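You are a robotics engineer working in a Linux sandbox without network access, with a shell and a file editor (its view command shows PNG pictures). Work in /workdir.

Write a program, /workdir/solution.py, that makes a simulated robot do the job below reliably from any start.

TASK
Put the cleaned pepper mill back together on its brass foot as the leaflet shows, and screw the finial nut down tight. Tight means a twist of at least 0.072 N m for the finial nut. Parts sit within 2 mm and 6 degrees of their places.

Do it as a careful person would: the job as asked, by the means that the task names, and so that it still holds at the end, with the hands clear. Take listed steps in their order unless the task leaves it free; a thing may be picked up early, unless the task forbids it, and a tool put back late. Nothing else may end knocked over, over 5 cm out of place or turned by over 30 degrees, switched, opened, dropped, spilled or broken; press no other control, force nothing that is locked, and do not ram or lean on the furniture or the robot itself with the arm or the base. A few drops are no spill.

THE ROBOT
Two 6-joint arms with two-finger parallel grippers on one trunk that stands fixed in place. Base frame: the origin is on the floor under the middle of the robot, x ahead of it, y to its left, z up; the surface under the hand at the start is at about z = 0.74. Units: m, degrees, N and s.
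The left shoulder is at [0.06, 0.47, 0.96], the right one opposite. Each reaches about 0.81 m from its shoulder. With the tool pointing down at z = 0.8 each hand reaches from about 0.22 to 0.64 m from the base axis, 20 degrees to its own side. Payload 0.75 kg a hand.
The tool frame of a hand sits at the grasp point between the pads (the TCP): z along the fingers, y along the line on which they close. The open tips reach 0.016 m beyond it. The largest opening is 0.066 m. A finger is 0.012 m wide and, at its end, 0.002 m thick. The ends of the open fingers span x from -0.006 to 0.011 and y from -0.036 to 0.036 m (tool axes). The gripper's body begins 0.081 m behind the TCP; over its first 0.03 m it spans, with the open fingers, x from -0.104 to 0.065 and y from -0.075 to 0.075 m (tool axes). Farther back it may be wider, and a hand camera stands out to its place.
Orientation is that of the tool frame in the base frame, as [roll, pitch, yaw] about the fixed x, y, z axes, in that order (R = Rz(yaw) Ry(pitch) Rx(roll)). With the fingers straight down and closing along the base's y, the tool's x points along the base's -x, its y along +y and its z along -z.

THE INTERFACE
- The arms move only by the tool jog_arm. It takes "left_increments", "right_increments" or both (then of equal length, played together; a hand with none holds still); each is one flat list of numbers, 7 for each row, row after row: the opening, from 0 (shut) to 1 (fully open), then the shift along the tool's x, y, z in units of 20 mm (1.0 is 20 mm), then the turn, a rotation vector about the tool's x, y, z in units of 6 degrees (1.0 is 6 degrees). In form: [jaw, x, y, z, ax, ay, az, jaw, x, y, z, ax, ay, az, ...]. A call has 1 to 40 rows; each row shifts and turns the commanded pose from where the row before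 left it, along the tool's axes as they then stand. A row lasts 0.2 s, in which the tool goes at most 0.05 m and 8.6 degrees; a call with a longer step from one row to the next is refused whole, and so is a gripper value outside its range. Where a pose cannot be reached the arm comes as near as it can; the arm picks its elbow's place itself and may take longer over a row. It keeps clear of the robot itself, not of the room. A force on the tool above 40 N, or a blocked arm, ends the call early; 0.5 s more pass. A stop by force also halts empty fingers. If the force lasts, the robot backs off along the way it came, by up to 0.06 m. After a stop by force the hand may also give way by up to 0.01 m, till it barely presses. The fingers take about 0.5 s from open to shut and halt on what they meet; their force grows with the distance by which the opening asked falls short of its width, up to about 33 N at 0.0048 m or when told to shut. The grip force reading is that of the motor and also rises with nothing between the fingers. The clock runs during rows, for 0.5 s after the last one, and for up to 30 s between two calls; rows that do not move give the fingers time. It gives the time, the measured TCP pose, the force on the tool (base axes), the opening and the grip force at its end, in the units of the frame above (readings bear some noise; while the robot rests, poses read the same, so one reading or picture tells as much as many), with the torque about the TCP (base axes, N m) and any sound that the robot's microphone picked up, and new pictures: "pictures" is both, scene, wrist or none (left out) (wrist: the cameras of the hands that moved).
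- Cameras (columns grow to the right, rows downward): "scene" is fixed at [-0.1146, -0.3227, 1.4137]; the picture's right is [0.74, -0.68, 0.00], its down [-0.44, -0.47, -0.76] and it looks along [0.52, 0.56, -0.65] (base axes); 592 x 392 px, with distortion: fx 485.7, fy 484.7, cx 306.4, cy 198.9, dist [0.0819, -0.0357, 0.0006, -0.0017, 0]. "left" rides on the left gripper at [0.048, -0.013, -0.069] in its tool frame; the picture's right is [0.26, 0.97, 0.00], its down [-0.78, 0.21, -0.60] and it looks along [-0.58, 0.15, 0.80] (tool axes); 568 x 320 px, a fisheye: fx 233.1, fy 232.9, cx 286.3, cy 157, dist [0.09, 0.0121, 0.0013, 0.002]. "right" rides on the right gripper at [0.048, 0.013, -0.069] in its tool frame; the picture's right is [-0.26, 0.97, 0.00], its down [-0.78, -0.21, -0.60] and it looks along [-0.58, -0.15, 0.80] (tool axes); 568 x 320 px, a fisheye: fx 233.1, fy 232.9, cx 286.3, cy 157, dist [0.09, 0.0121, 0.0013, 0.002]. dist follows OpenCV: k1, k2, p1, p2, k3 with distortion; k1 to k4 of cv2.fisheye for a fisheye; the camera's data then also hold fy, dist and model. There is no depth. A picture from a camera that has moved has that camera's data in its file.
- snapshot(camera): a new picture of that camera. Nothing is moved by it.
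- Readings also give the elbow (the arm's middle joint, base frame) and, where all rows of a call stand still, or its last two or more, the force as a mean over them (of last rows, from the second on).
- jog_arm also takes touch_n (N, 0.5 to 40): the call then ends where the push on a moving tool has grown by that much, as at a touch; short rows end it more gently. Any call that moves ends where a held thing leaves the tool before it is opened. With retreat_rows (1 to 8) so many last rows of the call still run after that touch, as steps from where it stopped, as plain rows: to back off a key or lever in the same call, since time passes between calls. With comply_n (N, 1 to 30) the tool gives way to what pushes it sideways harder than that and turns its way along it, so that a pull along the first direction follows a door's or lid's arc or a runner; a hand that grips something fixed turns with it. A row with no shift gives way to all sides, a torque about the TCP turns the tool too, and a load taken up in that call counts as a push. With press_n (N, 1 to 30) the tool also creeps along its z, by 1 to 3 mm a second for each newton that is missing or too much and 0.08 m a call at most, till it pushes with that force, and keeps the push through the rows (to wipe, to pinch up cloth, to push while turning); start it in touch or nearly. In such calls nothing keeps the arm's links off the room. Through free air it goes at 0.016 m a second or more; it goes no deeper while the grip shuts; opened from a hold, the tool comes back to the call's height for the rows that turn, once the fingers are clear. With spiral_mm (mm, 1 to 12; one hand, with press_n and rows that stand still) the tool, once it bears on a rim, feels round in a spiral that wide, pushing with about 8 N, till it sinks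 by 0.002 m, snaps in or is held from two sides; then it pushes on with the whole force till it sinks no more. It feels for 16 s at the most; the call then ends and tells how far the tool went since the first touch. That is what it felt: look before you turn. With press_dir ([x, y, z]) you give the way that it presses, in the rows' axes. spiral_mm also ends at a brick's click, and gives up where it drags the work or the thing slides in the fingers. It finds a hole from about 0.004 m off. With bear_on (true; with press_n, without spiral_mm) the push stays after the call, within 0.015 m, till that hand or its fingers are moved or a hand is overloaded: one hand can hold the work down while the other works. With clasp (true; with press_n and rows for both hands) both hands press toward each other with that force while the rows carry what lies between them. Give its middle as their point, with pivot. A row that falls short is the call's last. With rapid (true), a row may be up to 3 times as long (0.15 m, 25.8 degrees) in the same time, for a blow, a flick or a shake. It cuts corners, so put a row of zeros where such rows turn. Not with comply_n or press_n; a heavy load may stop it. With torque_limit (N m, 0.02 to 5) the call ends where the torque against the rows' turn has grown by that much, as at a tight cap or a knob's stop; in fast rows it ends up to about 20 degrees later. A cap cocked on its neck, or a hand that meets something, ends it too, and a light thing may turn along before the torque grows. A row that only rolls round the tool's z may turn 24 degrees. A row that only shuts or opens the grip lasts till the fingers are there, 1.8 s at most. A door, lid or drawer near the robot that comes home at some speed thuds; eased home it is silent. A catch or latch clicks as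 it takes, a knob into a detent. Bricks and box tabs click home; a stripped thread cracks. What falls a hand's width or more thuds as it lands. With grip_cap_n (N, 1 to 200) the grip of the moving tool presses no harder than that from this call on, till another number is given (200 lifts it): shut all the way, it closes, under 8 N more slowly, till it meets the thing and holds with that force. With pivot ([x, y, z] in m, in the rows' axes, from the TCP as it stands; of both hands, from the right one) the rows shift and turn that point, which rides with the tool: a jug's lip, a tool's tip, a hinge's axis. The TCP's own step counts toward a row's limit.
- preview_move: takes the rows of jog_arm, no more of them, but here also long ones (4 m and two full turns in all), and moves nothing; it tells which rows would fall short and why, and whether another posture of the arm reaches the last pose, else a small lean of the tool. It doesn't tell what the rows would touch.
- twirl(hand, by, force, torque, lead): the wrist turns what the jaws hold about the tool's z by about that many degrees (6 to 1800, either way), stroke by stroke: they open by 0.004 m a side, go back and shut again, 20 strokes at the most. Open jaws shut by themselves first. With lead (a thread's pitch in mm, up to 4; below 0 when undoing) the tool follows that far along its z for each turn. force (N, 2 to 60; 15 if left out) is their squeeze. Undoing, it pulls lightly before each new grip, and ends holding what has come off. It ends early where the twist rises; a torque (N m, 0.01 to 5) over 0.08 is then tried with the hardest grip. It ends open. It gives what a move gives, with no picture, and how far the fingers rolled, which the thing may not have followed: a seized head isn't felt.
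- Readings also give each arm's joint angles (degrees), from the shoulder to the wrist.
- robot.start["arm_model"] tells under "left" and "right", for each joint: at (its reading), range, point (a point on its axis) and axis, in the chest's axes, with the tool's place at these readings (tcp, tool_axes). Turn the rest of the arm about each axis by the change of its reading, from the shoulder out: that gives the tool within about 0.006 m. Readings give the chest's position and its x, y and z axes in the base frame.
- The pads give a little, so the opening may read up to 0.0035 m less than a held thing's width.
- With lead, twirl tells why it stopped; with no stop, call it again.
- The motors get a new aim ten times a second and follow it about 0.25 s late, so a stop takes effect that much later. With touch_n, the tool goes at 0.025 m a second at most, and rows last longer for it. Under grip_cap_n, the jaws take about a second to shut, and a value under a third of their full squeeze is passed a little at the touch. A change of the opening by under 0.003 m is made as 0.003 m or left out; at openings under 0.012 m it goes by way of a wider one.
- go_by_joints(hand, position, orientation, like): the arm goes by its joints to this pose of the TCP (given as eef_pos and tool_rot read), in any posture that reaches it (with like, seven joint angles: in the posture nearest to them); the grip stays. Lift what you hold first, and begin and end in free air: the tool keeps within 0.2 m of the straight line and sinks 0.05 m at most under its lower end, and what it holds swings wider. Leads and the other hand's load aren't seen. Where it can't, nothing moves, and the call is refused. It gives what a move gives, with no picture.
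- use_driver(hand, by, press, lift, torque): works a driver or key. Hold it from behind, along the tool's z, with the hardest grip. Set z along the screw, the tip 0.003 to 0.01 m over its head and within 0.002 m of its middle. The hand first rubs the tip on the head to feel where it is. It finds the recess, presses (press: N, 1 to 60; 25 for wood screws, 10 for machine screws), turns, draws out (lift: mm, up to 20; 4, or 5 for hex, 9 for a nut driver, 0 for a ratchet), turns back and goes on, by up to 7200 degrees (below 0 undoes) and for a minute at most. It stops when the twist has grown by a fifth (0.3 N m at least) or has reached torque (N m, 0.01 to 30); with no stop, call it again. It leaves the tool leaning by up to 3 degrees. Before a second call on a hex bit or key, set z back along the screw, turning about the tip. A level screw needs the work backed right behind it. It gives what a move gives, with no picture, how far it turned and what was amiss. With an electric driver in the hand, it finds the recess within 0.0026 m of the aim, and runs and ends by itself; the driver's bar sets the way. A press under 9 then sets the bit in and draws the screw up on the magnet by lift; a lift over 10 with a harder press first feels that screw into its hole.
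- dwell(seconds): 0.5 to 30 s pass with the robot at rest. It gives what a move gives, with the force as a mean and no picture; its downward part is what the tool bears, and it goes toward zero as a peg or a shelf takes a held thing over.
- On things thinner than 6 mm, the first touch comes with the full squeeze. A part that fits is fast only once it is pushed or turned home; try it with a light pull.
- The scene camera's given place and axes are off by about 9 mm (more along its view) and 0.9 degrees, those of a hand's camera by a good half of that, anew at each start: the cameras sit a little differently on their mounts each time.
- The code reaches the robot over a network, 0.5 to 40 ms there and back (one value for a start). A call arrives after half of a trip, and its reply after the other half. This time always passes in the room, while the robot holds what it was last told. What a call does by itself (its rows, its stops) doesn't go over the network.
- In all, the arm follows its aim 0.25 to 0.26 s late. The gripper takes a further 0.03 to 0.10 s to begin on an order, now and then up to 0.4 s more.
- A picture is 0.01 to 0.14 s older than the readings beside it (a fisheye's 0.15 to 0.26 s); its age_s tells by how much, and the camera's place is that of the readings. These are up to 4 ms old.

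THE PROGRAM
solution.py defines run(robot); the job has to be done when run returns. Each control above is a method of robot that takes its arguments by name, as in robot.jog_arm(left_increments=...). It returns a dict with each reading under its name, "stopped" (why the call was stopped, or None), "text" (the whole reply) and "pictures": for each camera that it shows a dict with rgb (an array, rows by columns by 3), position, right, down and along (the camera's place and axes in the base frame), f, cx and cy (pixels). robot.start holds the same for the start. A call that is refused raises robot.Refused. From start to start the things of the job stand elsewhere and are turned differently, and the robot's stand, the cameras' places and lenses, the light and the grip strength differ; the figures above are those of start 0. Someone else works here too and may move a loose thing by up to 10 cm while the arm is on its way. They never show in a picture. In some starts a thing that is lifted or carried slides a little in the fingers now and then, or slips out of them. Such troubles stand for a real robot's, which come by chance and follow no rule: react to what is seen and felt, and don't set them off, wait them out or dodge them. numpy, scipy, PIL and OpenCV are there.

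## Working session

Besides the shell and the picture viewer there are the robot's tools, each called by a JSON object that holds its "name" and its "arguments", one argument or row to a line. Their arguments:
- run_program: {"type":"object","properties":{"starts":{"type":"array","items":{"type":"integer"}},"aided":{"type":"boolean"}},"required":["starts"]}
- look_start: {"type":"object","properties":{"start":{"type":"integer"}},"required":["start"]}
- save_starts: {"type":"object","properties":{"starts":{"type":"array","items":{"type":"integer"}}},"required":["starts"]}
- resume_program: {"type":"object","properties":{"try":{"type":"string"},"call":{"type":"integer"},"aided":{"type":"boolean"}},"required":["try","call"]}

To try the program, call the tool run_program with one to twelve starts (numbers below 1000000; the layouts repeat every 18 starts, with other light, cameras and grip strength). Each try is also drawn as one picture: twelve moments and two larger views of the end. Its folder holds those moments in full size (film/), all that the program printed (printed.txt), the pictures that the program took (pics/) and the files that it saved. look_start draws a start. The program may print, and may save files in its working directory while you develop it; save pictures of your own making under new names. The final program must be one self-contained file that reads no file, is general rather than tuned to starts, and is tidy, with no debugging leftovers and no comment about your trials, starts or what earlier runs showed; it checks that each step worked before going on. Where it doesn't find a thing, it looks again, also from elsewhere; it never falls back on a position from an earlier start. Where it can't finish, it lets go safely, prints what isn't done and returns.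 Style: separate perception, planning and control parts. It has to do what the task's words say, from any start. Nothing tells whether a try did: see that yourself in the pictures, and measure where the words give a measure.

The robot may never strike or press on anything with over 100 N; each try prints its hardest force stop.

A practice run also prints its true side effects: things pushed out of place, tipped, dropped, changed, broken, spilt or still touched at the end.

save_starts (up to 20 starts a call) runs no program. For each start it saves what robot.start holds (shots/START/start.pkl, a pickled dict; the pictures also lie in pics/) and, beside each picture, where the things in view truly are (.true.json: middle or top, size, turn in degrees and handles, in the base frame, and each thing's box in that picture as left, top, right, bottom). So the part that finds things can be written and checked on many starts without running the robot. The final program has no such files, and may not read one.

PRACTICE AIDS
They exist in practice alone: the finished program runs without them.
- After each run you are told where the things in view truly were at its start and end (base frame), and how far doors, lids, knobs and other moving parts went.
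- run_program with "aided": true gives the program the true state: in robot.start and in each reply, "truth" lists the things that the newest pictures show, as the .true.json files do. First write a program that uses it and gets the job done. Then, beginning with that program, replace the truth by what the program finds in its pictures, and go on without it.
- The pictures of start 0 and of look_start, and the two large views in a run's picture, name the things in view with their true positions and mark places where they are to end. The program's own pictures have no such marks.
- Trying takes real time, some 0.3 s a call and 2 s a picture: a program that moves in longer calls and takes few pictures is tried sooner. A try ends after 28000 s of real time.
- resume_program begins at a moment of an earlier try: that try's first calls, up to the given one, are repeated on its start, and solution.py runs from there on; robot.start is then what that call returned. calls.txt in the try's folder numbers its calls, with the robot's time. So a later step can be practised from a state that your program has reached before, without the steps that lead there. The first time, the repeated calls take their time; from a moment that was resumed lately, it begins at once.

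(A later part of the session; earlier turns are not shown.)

```bash
cd /workdir && cat src/g_planning.py
```

```text
from f_scene import *
# =====================================================================
# Planning: how to stand at a part, which way to go, where to build
# =====================================================================

TRAVEL_HEIGHT = 0.96
LOWEST_ON_SHAFT = 0.802         # with the tool any lower, the shaft would meet the gripper's body
TRUNK = 0.178                   # x of the robot's front, which overhangs the table
PAD_MIDDLE = 4 * MM             # tool x
PLAY = 18 * MM                  # by which the fingers open wider than a part
TILTS = (0, 10, -10, 20, -20, 30, -30, 40)      # degrees by which a hand may lean to reach a part
PARKING = {"left": np.array([0.33, 0.50, 1.04]), "right": np.array([0.33, -0.47, 1.04])}

# Boxes round the gripper's rail, motor, wrist and camera: low and high corners in tool axes (mm).
GRIPPER_BOXES = np.array([[(-24, -80, -105), (24, 80, -76)], [(-118, -24, -142), (-60, 24, -92)],
                          [(-60, -28, -200), (28, 28, -100)], [(24, -28, -100), (65, 28, -55)]]) * MM


@dataclass
class Stance:
    """How a hand stands to take a part or to let it go."""

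    hand: str
    point: np.ndarray
    axes: np.ndarray
    spot: np.ndarray        # middle of the part's underside, in tool axes
    gap: float              # of the open fingers
    room: float = 0.0       # least distance between the gripper and other things
    merit: float = 0.0


def opening(width, play=PLAY):
    return min(FULL_GAP, max(width, 0.014) + play)


@functools.lru_cache
def gripper_boxes(gap):
    boxes = list(GRIPPER_BOXES)
    for front, back in itertools.pairwise(np.array([16, 8, -2, -14, -28, -44, -76]) * MM):
        taper = min(1, (FINGER_END - back) / 0.06)
        low, high = (-2 * MM - 0.026 * taper, gap / 2, back), (0.01 + 0.018 * taper, gap / 2 + 3 * MM + 0.027 * taper, front)
        boxes += [(low, high), np.sort(np.array([low, high]) * [1, -1, 1], axis=0)]
    return np.array(boxes)


def room(obstacles, boxes, poses):
    """Least distance, up to 0.05 m, between points and boxes that ride on the tool through the poses."""
    least = 0.05
    for point, axes in poses:
        local = (obstacles - point) @ axes
        local = local[((local > boxes[:, 0].min(0) - least) & (local < boxes[:, 1].max(0) + least)).all(1), None]
        least = np.maximum(boxes[:, 0] - local, local - boxes[:, 1]).max(2).min(initial=least)
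    return least


def headroom(point, axes):
    """How far the gripper's body is above the table."""
    return point[2] + (GRIPPER_BOXES * axes[2]).min(1).sum(1).min() - TABLE


def upright_tilt(fallen, axes):
    """The tilt at which a tool holds a part upright that it has taken, with these axes, as it lay."""
    x, _, z = axes.T @ fallen.axes[:, 2]
    return wrap(math.atan2(-x, -z), math.pi if fallen.part.two_sided else 2 * math.pi)


class Planner:
    def __init__(self, scene, models):
        self.scene, self.models = scene, models
        self.failures = []      # stances that have been tried and not carried through

    # ----- obstacles and reach

    def obstacles(self, without=None, mill=None, built=None):
        """Points on all that a gripper must keep clear of; the mill may be thought of elsewhere or further built."""
        scene = self.scene
        front, middle = scene.leaflet
        z, y = grid(np.arange(0, scene.LEAFLET_HEIGHT + 0.01, 0.01), np.linspace(-0.5, 0.5, 43) * (scene.LEAFLET_WIDTH + 0.02)).T
        points = [np.c_[front + scene.LEAFLET_LEAN * z, middle + y, TABLE + z],
                  grid([TRUNK], np.arange(-0.5, 0.6, 0.012), [0.772, 0.804, 0.836])]
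        points += [cylinder(at_height(SHOULDER[hand], 0.83), 0.055, 0.17) for hand in HANDS]
        for part, mark in scene.marks.items():
            if part is not without and part not in PARTS[1:built or 0]:
                points += scene.solids(part, mill if part is FOOT and mill is not None else mark.place, built=built)
        return np.concatenate(points)

    def above(self, hand, point, axes):
        """Where the tool gets to the travelling height: straight above the point or, at a stretch, further in."""
        model = self.models[hand]
        bearing, distance = model.polar(point)
        for inward in np.arange(0, 0.2, 0.01):
            top = model.from_polar(bearing, distance - inward, max(point[2], TRAVEL_HEIGHT))
            if model.joints(top, axes, 2 * DEG) is not None:
                return top
        return None

    def way_up(self, hand, point, axes, clear=0.05):
        """Corners of the way from a point straight up by `clear` and on to the travelling height; None if out of reach."""
        corners = [point, point + UP * clear]
        if any(self.models[hand].joints(corner, axes, 3 * DEG) is None for corner in corners):
            return None
        top = self.above(hand, corners[1], axes)
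        return None if top is None else corners + [top]

    def way_out(self, hand, point, axes):
        """Corners of a way up from wherever the tool has stopped."""
        for clear in (TABLE + SHAFT_TOP + 0.07 - point[2], 0.05, 0.02, 0):
            corner = point + UP * max(clear, 0)
            top = self.above(hand, corner, axes)
            if top is not None and (clear == 0 or self.models[hand].joints(corner, axes) is not None):
                return [corner, top]
        raise Trouble("the %s arm finds no way up" % hand)

    def builds(self, hand, place):
        """Whether a hand can put parts on a mill at this place."""
        model = self.models[hand]
        axes = tool_axes(model.polar(place)[0])
        return model.polar(place)[1] > 0.28 and model.joints(at_height(place, TRAVEL_HEIGHT), axes, 5 * DEG) is not None

    def builders(self):
        return [hand for hand in HANDS if FOOT in self.scene.marks and self.builds(hand, self.scene.place(FOOT))]

    # ----- stances

    def stance(self, hand, place, choices, obstacles):
        """The best of some (axes, spot, gap) for standing at a place; None if none is in reach."""
        model, best = self.models[hand], None
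        bearing, distance = model.polar(place)
        apart = np.hypot(*(obstacles - place)[:, :2].T)
        for axes, spot, gap in choices:
            way, (yaw, tilt) = self.way_up(hand, place - axes @ spot, axes), yaw_and_tilt(axes)
            if way is None or abs(wrap(yaw - bearing)) > 167 * DEG:
                continue
            points = [*np.linspace(way[0], way[1], 3), *np.linspace(way[1], way[2], 5)[1:]]
            free = room(obstacles[apart < 0.22 + 0.1 * abs(tilt)], gripper_boxes(gap), [(point, axes) for point in points])
            if abs(tilt) > 31 * DEG:
                forearm = model.forearm(model.joints(way[0], axes))
                free = min(free, headroom(way[0], axes), cdist(forearm, obstacles).min() - 0.04, forearm[0, 0] - TRUNK - 0.04)
            failed = sum(norm(s.point - way[0]) < 0.02 and norm(s.axes - axes) < 0.4 for s in self.failures)
            merit = (min(free, 0.008) + 0.3 * min(free, 0.02) - 1.2 * MM * abs(wrap(yaw - bearing)) - 0.008 * abs(tilt)
                     - 0.03 * max(0, distance - 0.5) - 0.004 * failed)
            if best is None or merit > best.merit:
                best = Stance(hand, way[0], axes, spot, gap, free, merit)
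        return best

    def yaws(self, hand, place):
        return self.models[hand].polar(place)[0] + np.arange(-165, 166, 15) * DEG

    def grasp(self, part, place, hands, tilts=(0,), obstacles=None, play=PLAY):
        """The best stance for taking a part from a place; None if there is no safe one."""
        obstacles = self.obstacles(without=part) if obstacles is None else obstacles
        body, stances = self.scene.body(part), []
        for hand, tilt in itertools.product(hands, np.array(tilts) * DEG):
            end = np.array([1 * MM if part is NUT and not tilt else PAD_MIDDLE + 6 * MM * math.sin(tilt), 0, FINGER_END])
            spot = end - tool_axes(0, tilt).T @ UP * (body.lowest_grip + 1 * MM * abs(math.sin(tilt)))
            spans = [(axes, body.span(axes[:, 1])) for axes in (tool_axes(yaw, tilt) for yaw in self.yaws(hand, place))]
            choices = [(axes, spot, opening(span, play)) for axes, span in spans if span < FULL_GAP - 6 * MM]
            stances.append(self.stance(hand, place, choices, obstacles))
        return max((s for s in stances if s and s.room > play / 6), key=lambda s: s.merit, default=None)

    def any_grasp(self, part):
        """A stance that gets a part out of an awkward place."""
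        for play in (PLAY, PLAY / 2):
            stance = self.grasp(part, self.scene.place(part), HANDS, TILTS, play=play)
            if stance:
                return stance
        raise Trouble("no hand can get at the %s" % part.name)

    def fallen_grasp(self, fallen):
        """A stance for taking a fallen part across its waist, leaning so that the hand can then turn it upright; or None."""
        place, obstacles, stances = self.scene.place(fallen.part), self.obstacles(without=fallen.part), []
        for hand, tilt in itertools.product(HANDS, np.array([-45, -35, -25, -12, 0, 12, 25, 35, 45]) * DEG):
            depth = np.clip((fallen.grip[2] - 1.5 * MM - 5 * MM * abs(math.sin(tilt))) / math.cos(tilt), 2 * MM, 10 * MM)
            for yaw in self.yaws(hand, place)[::2] if fallen.inverted else fallen.heading + np.array([0, math.pi]):
                axes = tool_axes(yaw, tilt)
                spot = np.array([PAD_MIDDLE, 0, FINGER_END - depth]) - axes.T @ fallen.grip
                stance = self.stance(hand, place, [(axes, spot, opening(fallen.width))], obstacles)
                if stance and stance.room > 3 * MM:
                    stances.append(replace(stance, merit=stance.merit - 0.05 * abs(upright_tilt(fallen, axes) - 10 * DEG)))
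        return max(stances, key=lambda stance: stance.merit, default=None)

    def righting(self, fallen, held):
        """A stance that lets a fallen part go as near to upright as the hand can turn it, and as low as it can."""
        part, upright, waist = fallen.part, upright_tilt(fallen, held.axes), held.spot + held.axes.T @ fallen.grip
        options = []
        for tilt in {np.clip(upright, -limit, limit) for limit in np.arange(30, 91, 5) * DEG}:
            axes, level = tool_axes(0, tilt), Fallen(part, abs(upright - tilt), 0).grip[2]
            drop = max(0, 0.012 - headroom(UP * (TABLE + level) - axes @ waist, axes))
            options.append((abs(upright - tilt) / DEG + 0.5 * drop / MM, tilt, waist - axes.T @ UP * (level + drop)))
        obstacles = self.obstacles(without=part)
        for _, tilt, spot in sorted(options, key=lambda option: option[0]):
            for place in self.roomy_places(part, [held.hand], held.point, 0.1)[:25]:
                choices = [(tool_axes(yaw, tilt), spot, held.gap) for yaw in self.yaws(held.hand, place)]
                stance = self.stance(held.hand, place, choices, obstacles)
                if stance and stance.room > 0.01:
                    return stance
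        raise Trouble("there is no room to stand the %s up" % part.name)

    def setting(self, part, place, held):
        """The best stance for setting a part down as it is held; None if there is no safe one."""
        tilt = yaw_and_tilt(held.axes)[1]
        choices = [(tool_axes(yaw, tilt), held.spot, held.gap) for yaw in self.yaws(held.hand, place)]
        best = self.stance(held.hand, place, choices, self.obstacles(without=part))
        return best if best and best.room > 5 * MM else None

    def threading(self, hand, part, spot, turns=range(-105, 106, 15)):
        """The tool's pose for a look at the mill past a held part, turned to leave room for putting the part on."""
        place, boxes = self.scene.place(FOOT), gripper_boxes(opening(part.width))
        obstacles, bearing = self.obstacles(without=FOOT), self.models[hand].polar(place)[0]
        lowest = at_height(place, max(LOWEST_ON_SHAFT, TABLE + part.seat + spot[2]))
        twists = np.linspace(-60, 60, 7) * DEG if part.keyed else [0]
        for aside in np.array([1, 0.5, 0]) * part.radius:
            poses = [(place + UP * (SHAFT_TOP + 0.022) - axes @ (spot + [aside, 0, 0]), axes)
                     for axes in (tool_axes(bearing + turn * DEG) for turn in sorted(turns, key=abs))]
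            poses = [pose for pose in poses if self.way_up(hand, *pose, clear=0)]
            if poses:
                return max(poses, key=lambda pose: min(0.02, room(obstacles, boxes, [(lowest, rot_z(t) @ pose[1]) for t in twists])))
        raise Trouble("the mill is out of the %s arm's reach" % hand)

    def views(self, hand, place, aside, height):
        """Poses, so far aside of a place and above it, from which a hand's camera sees it from different sides."""
        bearing, obstacles, poses = self.models[hand].polar(place)[0], self.obstacles(), []
        for turn in (0, 110, -110, 55, -55, 160, -160):
            choice = tool_axes(bearing + turn * DEG), np.array([-aside, 0, height]), FULL_GAP
            stance = self.stance(hand, place, [choice], obstacles)
            if stance and stance.room > 0.012:
                poses.append((stance.point, stance.axes))
        return poses

    # ----- places

    def lookouts(self, near):
        """Places spread over the mat, the nearest first."""
        places = grid(*[np.arange(low + 0.06, high, 0.1) for low, high in WORK_AREA.T], [TABLE])
        return sorted((place for place in places if self.scene.margin(place) > 0), key=lambda place: norm(place - near))

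    def open_places(self, part, spacing=0.02):
        """Places on the mat where a part could stand, and how far each is from the nearest other thing."""
        scene = self.scene
        places = grid(*[np.arange(low, high, spacing) for low, high in WORK_AREA.T], [TABLE])
        places = places[[scene.margin(place) > part.radius + 0.02 for place in places]]
        apart = [np.linalg.norm(places - mark.place, axis=1) - other.radius - part.radius - 0.03 * (other is FOOT)
                 for other, mark in scene.marks.items() if other is not part]
        return places, np.min(apart, axis=0, initial=1)

    def foot_move(self):
        """A stance for taking the foot and the place to build at; None if the foot's own place serves best."""
        scene, here = self.scene, self.scene.place(FOOT)
        takers = {part: {hand for hand in HANDS if self.grasp(part, mark.place, [hand], obstacles=self.obstacles(part, here + UP))}
                  for part, mark in scene.marks.items() if part is not FOOT}

        def cost(place):
            hands = {hand for hand in HANDS if self.builds(hand, place)}
            beside_leaflet = abs(place[1] - scene.leaflet[1]) > scene.LEAFLET_WIDTH / 2 + 0.14
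            if not hands or place[0] < 0.24 or place[0] > scene.leaflet[0] - 0.06 and not beside_leaflet:
                return math.inf
            crowding = sum(max(0, 0.085 + part.radius - norm(scene.place(part) - place)) for part in takers) / 0.03
            stretch = sum(max(0, self.models[hand].polar(place)[1] - 0.48) for hand in hands) / 0.3
            return sum(not hands & able for able in takers.values()) + crowding + stretch + 2.5 * (place is not here)

        places, apart = self.open_places(FOOT, 0.01)
        stances = [self.grasp(FOOT, here, [hand], TILTS) for hand in HANDS]
        stances = sorted(filter(None, stances), key=lambda stance: -stance.merit)
        for site in sorted([here, *places[apart > 0.02]], key=cost):
            if cost(site) == math.inf:
                break
            if site is here:
                return None
            for stance in stances:
                setting = self.builds(stance.hand, site) and self.setting(FOOT, site, stance)
                if setting and setting.room > 0.012:
                    return stance, site
        raise Trouble("there is no place to build at")

    def roomy_places(self, part, hands, near, enough):
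        """Open places for a part, first those with `enough` room that lie well within the reach of one of the hands."""
        places, apart = self.open_places(part)

        def merit(index):
            distance = min(self.models[hand].polar(places[index])[1] for hand in hands)
            return (min(apart[index], self.scene.margin(places[index]), enough) - 0.3 * max(0, distance - 0.48, 0.3 - distance)
                    - 0.02 * norm(places[index] - near))

        return places[sorted(np.flatnonzero(apart > 0.015), key=merit, reverse=True)]

    def handover(self, part, held):
        """A stance that sets a held part down where a building hand can take it well."""
        builders = self.builders() or HANDS
        for place in self.roomy_places(part, builders, held.point, 0.04 if self.scene.stands(part) else 0.1):
            setting = self.models[held.hand].polar(place)[1] < 0.56 and self.setting(part, place, held)
            again = setting and self.grasp(part, place, builders)
            if again and again.room > 6 * MM:
                return setting
        raise Trouble("there is no room for the %s" % part.name)

    # ----- ways

    def route(self, hand, start, start_axes, goal, axes, load=None):
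        """Poses that lead up to the travelling height, round the shoulder and down to the goal.

        load: corners of a box round what is carried, in tool axes
        """
        model, boxes = self.models[hand], gripper_boxes(FULL_GAP)
        if load is not None:
            boxes = np.concatenate([boxes, [load]])
        tops = self.above(hand, start, start_axes), self.above(hand, goal, axes)
        if tops[0] is None or tops[1] is None:
            raise Trouble("a place is out of the %s arm's reach" % hand)
        ends = []
        for top, (yaw, tilt) in zip(tops, map(yaw_and_tilt, (start_axes, axes))):
            bearing, distance = model.polar(top)
            ends.append(np.array([bearing, distance, top[2], wrap(yaw - bearing), tilt]))
        obstacles, ways = self.obstacles(), []
        for tilted, limit in [(1, 1.0), (1, 0.45), (1, 0.35), (0, 0.42)]:
            corners = [ends[0], *[np.minimum(end, [9, limit, 9, 9, 9]) * [1, 1, 1, 1, tilted] for end in ends], ends[1]]
            steps = np.concatenate([np.linspace(a, b, 10) for a, b in itertools.pairwise(corners)])
            poses = [(model.from_polar(*step[:3]), tool_axes(step[0] + step[3], step[4])) for step in steps]
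            path = [model.joints(*pose) for pose in poses]
            if all(q is not None for q in path) and np.abs(np.diff(path, axis=0)).max() < 90 * DEG:
                ways.append((min(0.02, room(obstacles, boxes, poses)), tilted, limit, poses))
        if not ways:
            raise Trouble("no way is open to the %s arm" % hand)
        return max(ways)[-1] + [(goal, axes)]
```

```bash
cd /workdir && cat src/i_handling.py
```

```text
from h_arm import *
# =====================================================================
# Control: looking, taking and setting down
# =====================================================================

# Poses (x, y, z, yaw and tilt in degrees) from which the hands' cameras cover the table.
VIEWS = {"left": [(0.36, 0.38, 0.95, 45, -10), (0.44, 0.36, 0.96, 30, -5), (0.44, 0.22, 0.95, 45, -10),
                  (0.44, 0.12, 0.95, -45, 10), (0.37, 0.05, 0.95, 45, -10), (0.28, 0.05, 0.94, 0, -10),
                  (0.26, 0.22, 0.97, 0, -10), (0.36, 0.28, 0.93, -85, -10)],
         "right": [(0.38, -0.14, 0.95, -60, -10), (0.44, -0.12, 0.96, -30, -10), (0.26, -0.04, 0.95, 0, -10),
                   (0.38, -0.05, 0.95, 20, 15), (0.44, -0.14, 0.97, 45, -10), (0.36, -0.14, 0.93, 85, -10)]}


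class Handling:
    """Works with one arm at a time, while the other one is parked."""

    GRIP_FORCE = 22

    def __init__(self, robot):
        self.arms = {hand: Arm(robot, hand) for hand in HANDS}
        models = {hand: arm.model for hand, arm in self.arms.items()}
        self.scene = Scene(models)
        self.planner = Planner(self.scene, models)
        self.arm = None         # the arm at work
        self.hold = None        # the stance in which it has taken scene.held

    # ----- moving about

    def use(self, hand):
        if self.arm is not self.arms[hand]:
            self.park()
            self.arm = self.arms[hand]
        return self.arm

    def park(self):
        if self.arm:
            self.go(PARKING[self.arm.hand], DOWN)
            self.arm = None

    def go(self, point, axes):
        load = self.scene.held and np.array([self.load().min(0), self.load().max(0)])
        *way, goal = self.planner.route(self.arm.hand, *self.arm.pose, point, axes, load)
        self.arm.move(way)
        self.arm.sync()
        self.check_hold()
        self.arm.move([goal], rest=2)
        self.check_hold()

    def load(self):
        """Points round the held part, in tool axes."""
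        body = self.scene.body(self.scene.held)
        return self.hold.spot + cylinder(-UP * 2 * MM, body.radius + 2 * MM, body.height + 3 * MM) @ self.hold.axes

    def still_held(self):
        return self.arm.gap > self.scene.body(self.scene.held).thinnest * 0.6

    def check_hold(self):
        if self.scene.held and not self.still_held():
            raise Trouble("the %s has left the fingers" % self.scene.held.name)

    def recover(self):
        """After a trouble, get the hand up into free air and see how things stand."""
        arm = self.arm
        if not arm:
            return
        arm.relax()
        if self.scene.held and not self.still_held():
            self.scene.lose(self.scene.held)
            self.scene.held = None
        if not self.scene.held:
            arm.open(max(arm.gap, 0.02) + 0.012)
        point, axes = arm.pose
        arm.move([(corner, axes) for corner in self.planner.way_out(arm.hand, point, axes)], step=0.01)
        arm.sync()
        self.look()

    # ----- looking

    def survey(self):
        """Look the whole table over, which also calibrates the arms and their cameras."""
        for arm in self.arms.values():
            arm.sync()
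            arm.line(PARKING[arm.hand], DOWN, step=0.04)
        pictures = []
        for hand, arm in self.arms.items():
            for *point, yaw, tilt in VIEWS[hand]:
                arm.line(np.array(point), tool_axes(yaw * DEG, tilt * DEG), step=0.04, rest=2)
                pictures.append(arm.picture())
            fingers = [pictures[-1]]
            for gap in (0.046, 0.03, 0.017):
                arm.open(gap)
                fingers.append(arm.picture())
            arm.model.mount_at = arm.model.mount_at + find_mount(fingers)[0]
            arm.model.set_errors(arm.model.errors)
            arm.jaw = 1.0
            arm.move([(at_height(arm.pose[0], 0.97), arm.pose[1]), (PARKING[hand], DOWN)], step=0.04)
        for picture in pictures:
            picture.settle()
        self.scene.first_sight(pictures)

    def look(self):
        picture = self.arm.picture()
        if self.scene.held:
            picture = picture.without([picture.from_tool(self.load())])
        self.scene.observe(picture)
        return picture

    def search(self, part):
        """Look the mat over, outward from the hand, if a part's place isn't known; tells whether it is known then."""
        scene = self.scene
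        if part not in scene.marks:
            scene.lose(part)
            height = TRAVEL_HEIGHT - TABLE if scene.held or FOOT not in scene.marks else 0.11
            for place in self.planner.lookouts(self.arm.pose[0] if self.arm else PARKING["left"]):
                hands = [self.arm.hand] if scene.held else HANDS
                if self.view(hands, place, 0.02, height, 1) and part in scene.marks:
                    break
        return part in scene.marks

    def view(self, hands, place, aside, height, count):
        """Pictures of a place from up to `count` sides, by the hand that gets most of them."""
        views = {hand: self.planner.views(hand, place, aside, height)[:count] for hand in hands}
        hand = max(hands, key=lambda hand: (len(views[hand]), self.arms[hand] is self.arm))
        pictures = []
        for point, axes in views[hand]:
            self.use(hand).jaw = 0.0 if self.scene.held else 1.0
            self.go(point, axes)
            pictures.append(self.look())
        return pictures

    def find(self, part):
        if not self.search(part):
            raise Trouble("the %s is not to be seen" % part.name)

    def examine(self, part):
        """Look closely at how a part lies that may have fallen."""
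        height = FINGER_END + 0.03 + (SHAFT_TOP if part is FOOT else max(2 * part.radius, part.height))
        pictures = self.view(HANDS, self.scene.place(part), 0.045, height, 3)
        if not pictures:
            raise Trouble("no hand gets near the %s" % part.name)
        self.scene.judge(pictures, part)

    def sight(self, part, expected):
        """Where a part stands that should be close below the hand."""
        fit = self.scene.verify(self.look(), part)
        if fit.absent or norm(fit.place - expected) > 8 * MM:
            raise Trouble("the %s is not where it was" % part.name)
        return fit.place

    # ----- taking and setting down

    def take(self, part, stance):
        arm, axes, body = self.use(stance.hand), stance.axes, self.scene.body(part)
        arm.jaw = stance.gap / FULL_GAP
        self.planner.failures.append(stance)
        self.go(stance.point + UP * 0.05, axes)
        place = self.sight(part, stance.point + axes @ stance.spot)
        arm.line(place + UP * 0.014 - axes @ stance.spot, axes, step=0.012, rest=2)
        place = self.sight(part, place)
        self.scene.doubt(part)
        self.close_on(body, place, stance.spot)
        self.planner.failures.pop()
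        self.scene.unsure.discard(part)
        del self.scene.marks[part]
        self.lift(part, place, stance, 0.05)

    def close_on(self, body, place, spot, force=GRIP_FORCE):
        """From a little above, bring the open fingers round a part and grip it."""
        arm = self.arm
        target, end = place + body.grip, spot + arm.pose[1].T @ body.grip
        arm.trim(target, end, 1.2 * MM, 2)
        lack = arm.sink(target + UP * 3 * MM, end) + 3 * MM
        for _ in range(4):
            if 1.2 * MM < lack < 8 * MM:
                lack = arm.sink(target, end, steady=True)
        if lack > 3 * MM:
            raise Trouble("the fingers don't get down round the %s" % body.name)
        if lack < -2 * MM:
            arm.relax()
        arm.trim(target, end, 0.8 * MM)
        arm.grip(force)
        if abs(arm.gap - body.width) > 3 * MM if body in PARTS else arm.gap < 0.7 * body.thinnest:
            raise Trouble("the fingers have missed the %s" % body.name)

    def lift(self, part, place, stance, height):
        """See how a gripped part sits in the fingers and lift it."""
        arm = self.arm
        point, axes = arm.pose
        spot = axes.T @ (locate(arm.picture(), self.scene.body(part).shape, place, 3 * MM).place - point)
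        self.scene.held, self.hold = part, replace(stance, point=point, spot=spot)
        out = np.array([max(0, TRUNK + 6 * MM + self.scene.body(part).radius - place[0]), 0, 0])
        arm.move([(point + out + UP * 5 * MM, axes), (point + out + UP * height, axes)], step=0.01)
        self.check_hold()

    def set_down(self, stance):
        arm, part = self.arm, self.scene.held
        body = self.scene.body(part)
        self.planner.failures.append(stance)
        self.go(stance.point + UP * 0.05, stance.axes)
        arm.line(stance.point + UP * 0.01, stance.axes, step=0.012)
        arm.sink(at_height(arm.place_of(stance.spot), TABLE - 3 * MM), stance.spot)
        self.check_hold()
        self.planner.failures.pop()
        self.scene.renew(part, arm.place_of(stance.spot))
        if body is not part:
            self.scene.doubt(part)
        self.let_go(stance.gap)
        arm.line(arm.pose[0] + UP * 0.05, step=0.012, rest=2)
        self.look()

    def let_go(self, gap):
        self.scene.held = None
        self.arm.relax()
        self.arm.open(gap)

    def stand_up(self, part):
        """See to it that a part stands upright at a known place, unless it is held upright."""
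        scene, planner = self.scene, self.planner
        for _ in range(6):
            if not scene.held:
                self.find(part)
                if part in scene.unsure:
                    self.examine(part)
            if part not in scene.fallen:
                return
            fallen = scene.fallen[part]
            if not scene.held:
                self.take(part, planner.fallen_grasp(fallen) or planner.any_grasp(part))
            across = abs(self.hold.axes[:, 1] @ fallen.axes[:, 2]) < 0.05
            self.set_down(planner.righting(fallen, self.hold) if across else planner.handover(part, self.hold))
        raise Trouble("the %s doesn't stay upright" % part.name)

    def fetch(self, part):
        """Get a part, upright, into a hand that can put it on the mill."""
        scene, planner = self.scene, self.planner
        for _ in range(4):
            self.stand_up(part)
            if not scene.held:
                self.take(part, planner.grasp(part, scene.place(part), planner.builders()) or planner.any_grasp(part))
            if scene.stands(part) and self.hold.hand in planner.builders() and abs(yaw_and_tilt(self.hold.axes)[1]) < 5 * DEG:
                return
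            self.set_down(planner.handover(part, self.hold))
        raise Trouble("no building hand gets the %s" % part.name)
```

```bash
cd /workdir && cat src/j_job.py
```

```text
from i_handling import *
# =====================================================================
# Control: the job
# =====================================================================

class Job(Handling):
    TRIES = 8
    HARDEST_GRIP = 60
    STROKE, STROKES = 160, 14       # the wrist rolls so many degrees to each side, so many times at most
    # Shake (mm) and roll (degrees) with which a square hole is searched for the shaft's square.
    TWISTS = [(1.0, 25), (1.0, 50), (1.2, 0), (1.2, -25), (1.2, -50), (1.8, -25), (1.8, 0), (1.8, 25), (1.8, 50)]
    SEATED = 3.5 * MM               # a part that is seen to lie higher than this doesn't sit

    def __init__(self, robot):
        super().__init__(robot)
        self.site = None            # where the foot is being carried
        self.threaded = None        # the last part that a hand has felt go over the shaft
        self.turns = 0.0            # of the nut
        self.snug = False           # the nut has met its seat
        self.push = 8               # N, on the nut in its last turn
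        self.tight = False

    def run(self):
        try:
            self.insist(self.survey)
            self.insist(self.place_foot)
            for part in PARTS[1:]:
                self.insist(self.fit, part)
            self.insist(self.tighten)
            self.insist(self.park)
            print("The mill is together and its nut is tight.")
        except Trouble as trouble:
            self.give_up(trouble)

    def insist(self, step, *arguments):
        """Do a step, beginning it anew from free air after each trouble."""
        for attempt in range(self.TRIES):
            try:
                if attempt:
                    self.recover()
                return step(*arguments)
            except Trouble as trouble:
                if attempt == self.TRIES - 1:
                    raise
                print("Trying again, since %s." % trouble)

    def give_up(self, trouble):
        def put_away():
            if self.scene.held:
                self.set_down(self.planner.handover(self.scene.held, self.hold))

        for step in (self.recover, put_away, self.park):
            with contextlib.suppress(Trouble):
                self.insist(step)
        undone = ["fit the " + part.name for part in PARTS[self.scene.built:]] + ["tighten the nut"] * (not self.tight)
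        print("Giving up, since %s. Not done: %s." % (trouble, ", ".join(undone) or "clear the hands away"))

    # ----- building

    def place_foot(self):
        """Have the foot stand where there is room to build and the hands reach it."""
        self.stand_up(FOOT)
        if not self.scene.held:
            move = self.planner.foot_move()
            if not move:
                return
            stance, self.site = move
            self.take(FOOT, stance)
        self.set_down(self.planner.setting(FOOT, self.site, self.hold) or self.hold)
        self.sight(FOOT, self.scene.place(FOOT))

    def fit(self, part):
        """Put the next part on the mill and see that it sits."""
        scene = self.scene
        if scene.held is not FOOT:
            self.find(FOOT)
        if scene.held is FOOT or not scene.held and not (scene.stands(FOOT) and self.planner.builders()):
            self.place_foot()
        if scene.held or self.threaded is not part and self.search(part):
            self.fetch(part)
            self.lower(part, self.align(part))
            scene.held, self.threaded = None, part
            if part is NUT:
                self.turns, self.snug = 0.0, False
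                self.stroke()
            self.let_go(opening(part.width))
            scene.renew(FOOT)
            self.arm.line(at_height(self.arm.pose[0], 0.92), rest=2)
        highest = (NUT_RESTS if part is NUT else part.seat) + self.SEATED
        height = self.inspect(part, highest)
        if height > highest:
            self.take_off(part, height)
            raise Trouble("the %s has stuck %.0f mm above its seat" % (part.name, (height - part.seat) / MM))
        scene.built += 1

    def align(self, part):
        """Bring the held part over the shaft's tip; gives where it now sits in the tool's axes."""
        arm, scene = self.arm, self.scene
        turns = [self.STROKE] if part is NUT else range(-105, 106, 15)
        point, axes = self.planner.threading(arm.hand, part, self.hold.spot, turns)
        self.go(point, axes)
        self.sight(FOOT, scene.place(FOOT))
        shaft = scene.place(FOOT)
        arm.line(shaft + UP * (SHAFT_TOP + 0.018) - axes @ self.hold.spot, axes, rest=2)
        self.check_hold()
        fit = locate_held(arm.picture(), part.shape, arm.place_of(self.hold.spot))
        spot = self.hold.spot = arm.pose[1].T @ (fit.place - arm.pose[0])
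        arm.trim(shaft, spot, 1.5 * MM, 1)
        arm.sink(shaft + UP * (SHAFT_TOP + 7 * MM), spot)
        arm.trim(shaft, spot, 0.6 * MM)
        return spot

    def lower(self, part, spot):
        """Take the held part as far down the shaft as the hand can go."""
        arm, shaft = self.arm, self.scene.place(FOOT)
        rest = NUT_RESTS if part is NUT else part.seat
        lowest, roll = max(rest, LOWEST_ON_SHAFT - TABLE - spot[2]), arm.q[5]

        def height():
            return arm.place_of(spot)[2] - TABLE

        while height() > lowest + 2.5 * MM:
            goal = max(height() - (9 * MM if height() > 0.1 else 14 * MM), lowest - (5 * MM if lowest == rest else 0))
            arm.sink(shaft + UP * goal, spot)
            before = height()
            if before > max(goal + 4.5 * MM, lowest + 2.5 * MM) and not self.work_past(part, spot, roll):
                if before > SHAFT_SQUARE - (14 if part.keyed else 8) * MM:
                    self.scene.doubt(part)
                    raise Trouble("the %s doesn't go over the shaft" % part.name)
                break
        self.check_hold()
        if lowest == rest:
            arm.sink(shaft + UP * (height() - 6 * MM), spot)
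            arm.wiggle(shaft, spot, 1.2 * MM, 3 * DEG * np.sin(np.arange(9) * math.pi / 4))

    def work_past(self, part, spot, roll):
        """Shake the held part, and twist it to each side of a roll of the wrist, till it drops; tells whether it did."""
        arm, shaft = self.arm, self.scene.place(FOOT)
        at_square = part.keyed and -14 * MM < arm.place_of(spot)[2] - TABLE - SHAFT_SQUARE < 6 * MM
        if at_square:
            arm.grip(self.HARDEST_GRIP)
        for radius, twist in self.TWISTS if at_square else [(1.2, 0), (2.0, 0), (2.8, 0)]:
            before = arm.place_of(spot)[2]
            twists = np.linspace(0, roll + twist * DEG - arm.q[5], 14) if at_square else 4 * DEG * np.sin(np.arange(13) * math.pi / 4)
            arm.wiggle(shaft, spot, radius * MM, twists)
            if arm.place_of(spot)[2] < before - 2.5 * MM:
                return True
        return False

    def inspect(self, part, highest):
        """The height at which a part lies on the shaft; looks from further sides while that seems to be over `highest`."""
        scene, arm, heights = self.scene, self.use_builder(), []
        arm.jaw = 1.0
        for point, axes in self.planner.views(arm.hand, scene.place(FOOT), 0.1, 0.17)[:3]:
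            self.go(point, axes)
            fit = locate_on_shaft(self.look(), scene.place(FOOT), part)
            print("# rise", part.name, "%.1f %.2f" % ((fit.place[2] - TABLE - part.seat) / MM, fit.strength))
            if not fit.absent if self.threaded is part else fit.good and fit.place[2] > TABLE + part.seat - 4.5 * MM:
                heights.append(fit.place[2] - TABLE)
            if min(heights, default=math.inf) <= highest:
                break
        if part in scene.marks or not heights:
            self.threaded = None
            raise Trouble("the %s is not to be seen on the shaft" % part.name)
        return min(heights)

    def take_off(self, part, height):
        """Take a part that has stuck at this height off the shaft again."""
        arm, place = self.arm, self.scene.place(FOOT) + UP * height
        spot = np.array([PAD_MIDDLE, 0, FINGER_END + part.grip[2]])
        point, axes = self.planner.threading(arm.hand, part, spot)
        if place[2] + spot[2] < LOWEST_ON_SHAFT:
            return
        arm.jaw = opening(part.width) / FULL_GAP
        self.go(point, axes)
        arm.move([(at_height(place, z) - axes @ spot, axes) for z in (TABLE + SHAFT_TOP + 0.02, place[2] + 0.014)], 0.012, 2)
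        self.close_on(part, place, spot)
        self.threaded = None
        self.lift(part, place, Stance(arm.hand, point, axes, spot, opening(part.width)), SHAFT_TOP + 0.02 - height)

    def use_builder(self):
        hands = self.planner.builders() or [min(HANDS, key=lambda hand: norm(SHOULDER[hand] - self.scene.place(FOOT)))]
        return self.arm if self.arm and self.arm.hand in hands else self.use(hands[0])

    # ----- the nut

    def tighten(self):
        """Turn the nut stroke by stroke till the wrist feels that it is tight."""
        scene = self.scene
        self.find(FOOT)
        arm = self.use_builder()
        spot = np.array([0.7 * MM, 0, FINGER_END + NUT.grip[2]])
        point, axes = self.planner.threading(arm.hand, NUT, spot, [self.STROKE])
        arm.jaw = opening(NUT.width) / FULL_GAP
        self.go(point, axes)
        place = self.sight(FOOT, scene.place(FOOT))
        for _ in range(self.STROKES):
            if self.tight:
                break
            place = at_height(place, TABLE + max(NUT.seat, NUT_RESTS - PITCH * self.turns))
            arm.line(place + UP * 8 * MM - axes @ spot, axes, rest=2)
            fit = locate(arm.picture(), NUT.shape, place, 6 * MM)
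            if fit.absent:
                raise Trouble("the %s is not on the shaft" % NUT.name)
            self.close_on(NUT, fit.place, spot, self.HARDEST_GRIP)
            self.stroke()
            place = arm.place_of(spot)
            scene.renew(FOOT, place)
            self.let_go(opening(NUT.width))
            if not self.tight:
                arm.roll(self.STROKE * DEG)
                arm.sync()
        if not self.tight:
            raise Trouble("the %s doesn't get tight" % NUT.name)
        arm.line(at_height(arm.pose[0], 0.92), rest=2)
        if self.inspect(NUT, NUT.seat + self.SEATED) > NUT.seat + self.SEATED:
            raise Trouble("the %s has bound above its seat" % NUT.name)

    def stroke(self):
        """Turn the held nut once through the wrist's range and, if it meets its seat, tight."""
        arm, start, end = self.arm, self.arm.q[5], -self.STROKE * DEG
        if not self.snug:
            arm.push(4)
            stopped = arm.roll(end, torque_limit=0.05)
            self.turns += (start - arm.q[5]) / (2 * math.pi)
            self.snug = self.turns > (5.5 if stopped else 7)
            print("# turns %.2f" % self.turns, stopped, arm.place_of([0, 0, FINGER_END]) * 1e3)
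        if not self.snug:
            return
        # The mill stands free, so it takes a twist only as far as the push gives it friction on the mat.
        while not self.tight:
            if arm.aim[5] < end + 22 * DEG or arm.place_of([0, 0, FINGER_END])[2] < TABLE + NUT.seat + 3.5 * MM:
                return
            arm.push(self.push)
            self.tight = arm.roll(arm.aim[5] - 15 * DEG, 1.5 * DEG, torque_limit=1.3 * TIGHT)
            print("# push", self.push, self.tight, arm.place_of([0, 0, FINGER_END]) * 1e3)
            self.push = min(self.push + 2 * (not self.tight), 16)
        arm.push(self.push)
        arm.roll(arm.aim[5] - 6 * DEG, 1.5 * DEG)


def run(robot):
    Job(robot).run()
```

{"name": "run_program", "arguments": {
  "starts": [32,31,36,37,38,39,40,41],
  "aided": true
}}

```text
start 32: the program ran to its end; ended at 835 s after 575 calls; force stops 0; side effects: none; picture: runs/034_start32/film.png
truly, at the start (base frame, m): mill foot middle [0.469, 0.142, 0.807], turned 101.0 degrees; cone burr middle [0.405, 0.235, 0.749], turned -35.0 degrees; ring burr middle [0.456, 0.047, 0.747], turned 87.0 degrees; spring middle [0.401, -0.001, 0.748], turned 68.0 degrees; shaft guide middle [0.479, 0.233, 0.744], turned 116.0 degrees; tall barrel middle [0.388, 0.316, 0.764], turned 168.0 degrees; brass band middle [0.326, -0.037, 0.746], turned 115.0 degrees; short barrel middle [0.349, 0.148, 0.754], turned 96.0 degrees; drive plate middle [0.46, -0.068, 0.746], turned -9.0 degrees; mill head middle [0.497, 0.341, 0.756], turned -81.0 degrees; finial nut middle [0.456, 0.432, 0.75], turned -141.0 degrees; pepper mill leaflet middle [0.656, 0.103, 0.873], turned -90.0 degrees; blue napkin middle [0.4, -0.411, 0.759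], its own corners [[0.316, -0.414, 0.75], [0.394, -0.519, 0.742], [0.442, -0.312, 0.76], [0.369, -0.293, 0.743]], 21% lying open
truly, at the end (base frame, m): mill foot middle [0.463, 0.14, 0.807], turned 96.0 degrees; tall barrel middle [0.463, 0.139, 0.776], turned 141.0 degrees; brass band middle [0.463, 0.139, 0.8], turned 129.0 degrees; short barrel middle [0.463, 0.139, 0.815], turned 96.0 degrees; mill head middle [0.463, 0.14, 0.847], turned -152.0 degrees; finial nut middle [0.463, 0.14, 0.873], turned -72.0 degrees; blue napkin middle [0.4, -0.411, 0.759], its own corners [[0.316, -0.414, 0.75], [0.394, -0.519, 0.742], [0.442, -0.312, 0.76], [0.369, -0.293, 0.743]], 21% lying open
  ! 760 tighten/stroke/roll ['stopped in row 22 (left hand): the torque grew by the amount asked; the commanded pose is now the measured one']
  ! 814 tighten/stroke/roll ['stopped in row 7 (left hand): the torque grew by the amount asked; the commanded pose is now the measured one']
835 The mill is together and its nut is tight.
calls 575

start 31: the program ran to its end; ended at 993 s after 667 calls; force stops 0; side effects: none; picture: runs/034_start31/film.png
truly, at the start (base frame, m): mill foot middle [0.444, 0.077, 0.807], turned -33.0 degrees; cone burr middle [0.463, 0.162, 0.749], turned 61.0 degrees; ring burr middle [0.232, -0.036, 0.747], turned -77.0 degrees; spring middle [0.453, 0.373, 0.748], turned -167.0 degrees; shaft guide middle [0.305, 0.139, 0.744], turned 67.0 degrees; tall barrel middle [0.28, 0.233, 0.764], turned -15.0 degrees; brass band middle [0.382, 0.188, 0.746], turned 30.0 degrees; short barrel middle [0.455, -0.096, 0.754], turned 108.0 degrees; drive plate middle [0.519, -0.174, 0.746], turned -111.0 degrees; mill head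 middle [0.349, 0.406, 0.756], turned -34.0 degrees; finial nut middle [0.371, 0.046, 0.75], turned -2.0 degrees; pepper mill leaflet middle [0.62, 0.087, 0.873], turned -90.0 degrees; blue napkin middle [0.35, -0.461, 0.759], its own corners [[0.266, -0.464, 0.75], [0.344, -0.569, 0.742], [0.392, -0.362, 0.76], [0.319, -0.343, 0.743]], 21% lying open
truly, at the end (base frame, m): mill foot middle [0.237, 0.065, 0.807], turned -130.0 degrees; tall barrel middle [0.237, 0.065, 0.776], turned -52.0 degrees; brass band middle [0.237, 0.065, 0.8], turned -11.0 degrees; short barrel middle [0.237, 0.066, 0.815], turned -53.0 degrees; mill head middle [0.237, 0.065, 0.847], turned -128.0 degrees; finial nut middle [0.237, 0.065, 0.873], turned 6.0 degrees; blue napkin middle [0.35, -0.461, 0.759], its own corners [[0.266, -0.464, 0.75], [0.344, -0.569, 0.742], [0.392, -0.362, 0.76], [0.319, -0.343, 0.743]], 21% lying open
254 Trying again, since the spring is not where it was.
  ! 904 tighten/stroke/roll ['stopped in row 25 (left hand): the torque grew by the amount asked; the commanded pose is now the measured one']
  ! 972 tighten/stroke/roll ['stopped in row 9 (left hand): the torque grew by the amount asked; the commanded pose is now the measured one']
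993 The mill is together and its nut is tight.
calls 667

start 36: the program ran to its end; ended at 849 s after 569 calls; force stops 0; side effects: none; picture: runs/034_start36/film.png
truly, at the start (base frame, m): mill foot middle [0.406, 0.215, 0.807], turned 147.0 degrees; cone burr middle [0.49, 0.203, 0.749], turned 158.0 degrees; ring burr middle [0.307, 0.099, 0.747], turned 117.0 degrees; spring middle [0.526, 0.352, 0.748], turned -53.0 degrees; shaft guide middle [0.301, 0.209, 0.744], turned 18.0 degrees; tall barrel middle [0.31, 0.408, 0.764], turned -67.0 degrees; brass band middle [0.3, -0.099, 0.746], turned -149.0 degrees; short barrel middle [0.448, 0.016, 0.754], turned -85.0 degrees; drive plate middle [0.532, 0.047, 0.746], turned 134.0 degrees; mill head middle [0.452, 0.33, 0.756], turned -45.0 degrees; finial nut middle [0.528, 0.132, 0.75], turned -85.0 degrees; pepper mill leaflet middle [0.675, 0.217, 0.873], turned -91.0 degrees
truly, at the end (base frame, m): mill foot middle [0.406, 0.219, 0.807], turned 136.0 degrees; tall barrel middle [0.406, 0.219, 0.776], turned -99.0 degrees; brass band middle [0.406, 0.218, 0.8], turned -126.0 degrees; short barrel middle [0.406, 0.217, 0.815], turned 55.0 degrees; mill head middle [0.406, 0.219, 0.847], turned -24.0 degrees; finial nut middle [0.406, 0.219, 0.873], turned 51.0 degrees; blue napkin middle [0.4, -0.411, 0.759], its own corners [[0.316, -0.414, 0.75], [0.394, -0.519, 0.742], [0.442, -0.312, 0.76], [0.369, -0.293, 0.743]], 21% lying open
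472 Trying again, since the drive plate is not where it was.
  ! 827 tighten/stroke/roll ['stopped in row 22 (left hand): the torque grew by the amount asked; the commanded pose is now the measured one']
  ! 829 tighten/stroke/roll ['stopped in row 3 (left hand): the torque grew by the amount asked; the commanded pose is now the measured one']
849 The mill is together and its nut is tight.
calls 569

start 37: the program ran to its end; ended at 853 s after 579 calls; force stops 0; side effects: none; picture: runs/034_start37/film.png
truly, at the start (base frame, m): mill foot middle [0.447, 0.104, 0.807], turned -99.0 degrees; cone burr middle [0.224, 0.123, 0.749], turned 37.0 degrees; ring burr middle [0.237, 0.198, 0.747], turned -37.0 degrees; spring middle [0.423, -0.086, 0.748], turned -62.0 degrees; shaft guide middle [0.282, 0.063, 0.744], turned 82.0 degrees; tall barrel middle [0.318, 0.16, 0.764], turned -7.0 degrees; brass band middle [0.432, -0.024, 0.746], turned -116.0 degrees; short barrel middle [0.328, -0.104, 0.754], turned -179.0 degrees; drive plate middle [0.275, 0.286, 0.746], turned 174.0 degrees; mill head middle [0.372, 0.249, 0.756], turned -124.0 degrees; finial nut middle [0.412, 0.37, 0.75], turned 13.0 degrees; pepper mill leaflet middle [0.614, 0.09, 0.873], turned -91.0 degrees
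truly, at the end (base frame, m): mill foot middle [0.245, -0.023, 0.807], turned -162.0 degrees; tall barrel middle [0.244, -0.023, 0.776], turned 32.0 degrees; brass band middle [0.244, -0.023, 0.8], turned -163.0 degrees; short barrel middle [0.243, -0.023, 0.815], turned 130.0 degrees; mill head middle [0.245, -0.023, 0.847], turned -103.0 degrees; finial nut middle [0.245, -0.023, 0.873], turned 74.0 degrees; blue napkin middle [0.35, -0.461, 0.759], its own corners [[0.266, -0.464, 0.75], [0.344, -0.569, 0.742], [0.392, -0.362, 0.76], [0.319, -0.343, 0.743]], 21% lying open; folded orange t-shirt middle [0.312, 0.765, 0.771], turned -89.0 degrees; folded orange t-shirt middle [0.315, 0.769, 0.75], turned -91.0 degrees
  ! 810 tighten/stroke/roll ['stopped in row 20 (left hand): the torque grew by the amount asked; the commanded pose is now the measured one']
  ! 832 tighten/stroke/roll ['stopped in row 10 (left hand): the torque grew by the amount asked; the commanded pose is now the measured one']
853 The mill is together and its nut is tight.
calls 579

start 38: the program ran to its end; ended at 896 s after 622 calls; force stops 0; side effects: none; picture: runs/034_start38/film.png
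truly, at the start (base frame, m): mill foot middle [0.493, 0.209, 0.807], turned 115.0 degrees; cone burr middle [0.395, 0.151, 0.749], turned 91.0 degrees; ring burr middle [0.36, 0.028, 0.747], turned -175.0 degrees; spring middle [0.43, 0.413, 0.748], turned -140.0 degrees; shaft guide middle [0.456, 0.123, 0.744], turned 46.0 degrees; tall barrel middle [0.327, 0.433, 0.764], turned 59.0 degrees; brass band middle [0.528, -0.114, 0.746], turned -92.0 degrees; short barrel middle [0.453, 0.047, 0.754], turned 5.0 degrees; drive plate middle [0.359, -0.079, 0.746], turned -168.0 degrees; mill head middle [0.312, 0.211, 0.756], turned -43.0 degrees; finial nut middle [0.423, 0.231, 0.75], turned 86.0 degrees
truly, at the end (base frame, m): mill foot middle [0.478, 0.215, 0.807], turned 49.0 degrees; tall barrel middle [0.478, 0.214, 0.776], turned -26.0 degrees; brass band middle [0.478, 0.214, 0.8], turned -79.0 degrees; short barrel middle [0.478, 0.214, 0.815], turned -38.0 degrees; mill head middle [0.478, 0.214, 0.847], turned -96.0 degrees; finial nut middle [0.478, 0.215, 0.873], turned 158.0 degrees; blue napkin middle [0.4, -0.411, 0.759], its own corners [[0.316, -0.414, 0.75], [0.394, -0.519, 0.742], [0.442, -0.312, 0.76], [0.369, -0.293, 0.743]], 21% lying open
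  ! 838 tighten/stroke/roll ['stopped in row 8 (left hand): the torque grew by the amount asked; the commanded pose is now the measured one']
  ! 877 tighten/stroke/roll ['stopped in row 6 (left hand): the torque grew by the amount asked; the commanded pose is now the measured one']
896 The mill is together and its nut is tight.
calls 622

start 39: the program ran to its end; ended at 1102 s after 743 calls; force stops 0; side effects: none; picture: runs/034_start39/film.png
truly, at the start (base frame, m): mill foot middle [0.312, 0.234, 0.807], turned 97.0 degrees; cone burr middle [0.455, 0.169, 0.749], turned -139.0 degrees; ring burr middle [0.464, 0.065, 0.747], turned 124.0 degrees; spring middle [0.389, 0.148, 0.748], turned 145.0 degrees; shaft guide middle [0.404, -0.108, 0.744], turned 130.0 degrees; tall barrel middle [0.301, 0.396, 0.764], turned 47.0 degrees; brass band middle [0.41, -0.027, 0.746], turned -110.0 degrees; short barrel middle [0.522, -0.168, 0.754], turned -31.0 degrees; drive plate middle [0.405, 0.096, 0.746], turned -5.0 degrees; mill head middle [0.466, 0.295, 0.756], turned 30.0 degrees; finial nut middle [0.396, 0.34, 0.75], turned 149.0 degrees; pepper mill leaflet middle [0.673, 0.159, 0.873], turned -90.0 degrees; blue napkin middle [0.4, -0.411, 0.759], its own corners [[0.316, -0.413, 0.75], [0.394, -0.519, 0.742], [0.442, -0.312, 0.76], [0.37, -0.293, 0.743]], 21% lying open
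truly, at the end (base frame, m): mill foot middle [0.277, 0.009, 0.807], turned 83.0 degrees; tall barrel middle [0.278, 0.009, 0.776], turned -1.0 degrees; brass band middle [0.278, 0.008, 0.8], turned -96.0 degrees; short barrel middle [0.278, 0.008, 0.815], turned 3.0 degrees; mill head middle [0.277, 0.009, 0.847], turned -18.0 degrees; finial nut middle [0.277, 0.009, 0.873], turned -145.0 degrees; blue napkin middle [0.4, -0.411, 0.759], its own corners [[0.316, -0.413, 0.75], [0.394, -0.519, 0.742], [0.442, -0.312, 0.76], [0.37, -0.293, 0.743]], 21% lying open
666 Trying again, since the drive plate doesn't go over the shaft.
  ! 1001 tighten/stroke/roll ['stopped in row 23 (left hand): the torque grew by the amount asked; the commanded pose is now the measured one']
  ! 1081 tighten/stroke/roll ['stopped in row 7 (left hand): the torque grew by the amount asked; the commanded pose is now the measured one']
1102 The mill is together and its nut is tight.
calls 743

start 40: the program ran to its end; ended at 977 s after 664 calls; force stops 0; side effects: none; picture: runs/034_start40/film.png
truly, at the start (base frame, m): mill foot middle [0.372, 0.28, 0.807], turned 112.0 degrees; cone burr middle [0.451, 0.042, 0.749], turned -145.0 degrees; ring burr middle [0.526, -0.053, 0.747], turned -147.0 degrees; spring middle [0.293, 0.36, 0.748], turned -134.0 degrees; shaft guide middle [0.31, 0.027, 0.744], turned -146.0 degrees; tall barrel middle [0.409, 0.154, 0.764], turned 142.0 degrees; brass band middle [0.344, -0.124, 0.746], turned -64.0 degrees; short barrel middle [0.448, -0.066, 0.754], turned -113.0 degrees; drive plate middle [0.445, -0.204, 0.746], turned -100.0 degrees; mill head middle [0.508, 0.13, 0.756], turned 167.0 degrees; finial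 nut middle [0.27, 0.306, 0.75], turned -65.0 degrees; pepper mill leaflet middle [0.683, 0.14, 0.873], turned -90.0 degrees
truly, at the end (base frame, m): mill foot middle [0.37, 0.282, 0.807], turned 100.0 degrees; tall barrel middle [0.37, 0.282, 0.776], turned 144.0 degrees; brass band middle [0.37, 0.282, 0.8], turned -33.0 degrees; short barrel middle [0.371, 0.283, 0.815], turned -79.0 degrees; mill head middle [0.37, 0.282, 0.847], turned 178.0 degrees; finial nut middle [0.37, 0.282, 0.873], turned 57.0 degrees; blue napkin middle [0.4, -0.411, 0.759], its own corners [[0.316, -0.414, 0.75], [0.394, -0.519, 0.742], [0.442, -0.312, 0.76], [0.369, -0.293, 0.743]], 21% lying open; folded orange t-shirt middle [0.362, 0.815, 0.771], turned -89.0 degrees; folded orange t-shirt middle [0.365, 0.819, 0.75], turned -91.0 degrees
181 Trying again, since the ring burr is not where it was.
  ! 955 tighten/stroke/roll ['stopped in row 2 (left hand): the torque grew by the amount asked; the commanded pose is now the measured one']
  ! 958 tighten/stroke/roll ['stopped in row 3 (left hand): the torque grew by the amount asked; the commanded pose is now the measured one']
977 The mill is together and its nut is tight.
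calls 664

start 41: the program ran to its end; ended at 983 s after 691 calls; force stops 0; side effects: none; picture: runs/034_start41/film.png
truly, at the start (base frame, m): mill foot middle [0.563, -0.039, 0.807], turned 46.0 degrees; cone burr middle [0.435, 0.026, 0.749], turned 116.0 degrees; ring burr middle [0.48, 0.334, 0.747], turned 68.0 degrees; spring middle [0.492, 0.158, 0.748], turned 176.0 degrees; shaft guide middle [0.448, 0.264, 0.744], turned 70.0 degrees; tall barrel middle [0.561, 0.415, 0.764], turned 175.0 degrees; brass band middle [0.372, -0.08, 0.746], turned 94.0 degrees; short barrel middle [0.417, 0.098, 0.754], turned -79.0 degrees; drive plate middle [0.332, 0.079, 0.746], turned -112.0 degrees; mill head middle [0.513, 0.097, 0.756], turned -11.0 degrees; finial nut middle [0.519, 0.25, 0.75], turned -137.0 degrees; blue napkin middle [0.45, -0.361, 0.759], its own corners [[0.366, -0.363, 0.75], [0.444, -0.469, 0.742], [0.492, -0.262, 0.76], [0.42, -0.243, 0.743]], 21% lying open; pepper mill leaflet middle [0.731, 0.221, 0.873], turned -91.0 degrees
truly, at the end (base frame, m): mill foot middle [0.325, 0.199, 0.807], turned 115.0 degrees; tall barrel middle [0.324, 0.198, 0.776], turned -159.0 degrees; brass band middle [0.324, 0.198, 0.8], turned -131.0 degrees; short barrel middle [0.324, 0.198, 0.815], turned 14.0 degrees; mill head middle [0.324, 0.199, 0.847], turned 88.0 degrees; finial nut middle [0.325, 0.199, 0.873], turned 80.0 degrees; blue napkin middle [0.45, -0.361, 0.759], its own corners [[0.366, -0.363, 0.75], [0.444, -0.469, 0.742], [0.492, -0.262, 0.76], [0.42, -0.243, 0.743]], 21% lying open
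246 Trying again, since the shaft guide is not where it was.
586 Trying again, since the finial nut is not where it was.
  ! 816 tighten/stroke/roll ['stopped in row 18 (left hand): the torque grew by the amount asked; the commanded pose is now the measured one']
942 Trying again, since the finial nut doesn't get tight.
  ! 964 tighten/stroke/roll ['stopped in row 8 (left hand): the torque grew by the amount asked; the commanded pose is now the measured one']
983 The mill is together and its nut is tight.
calls 691
```

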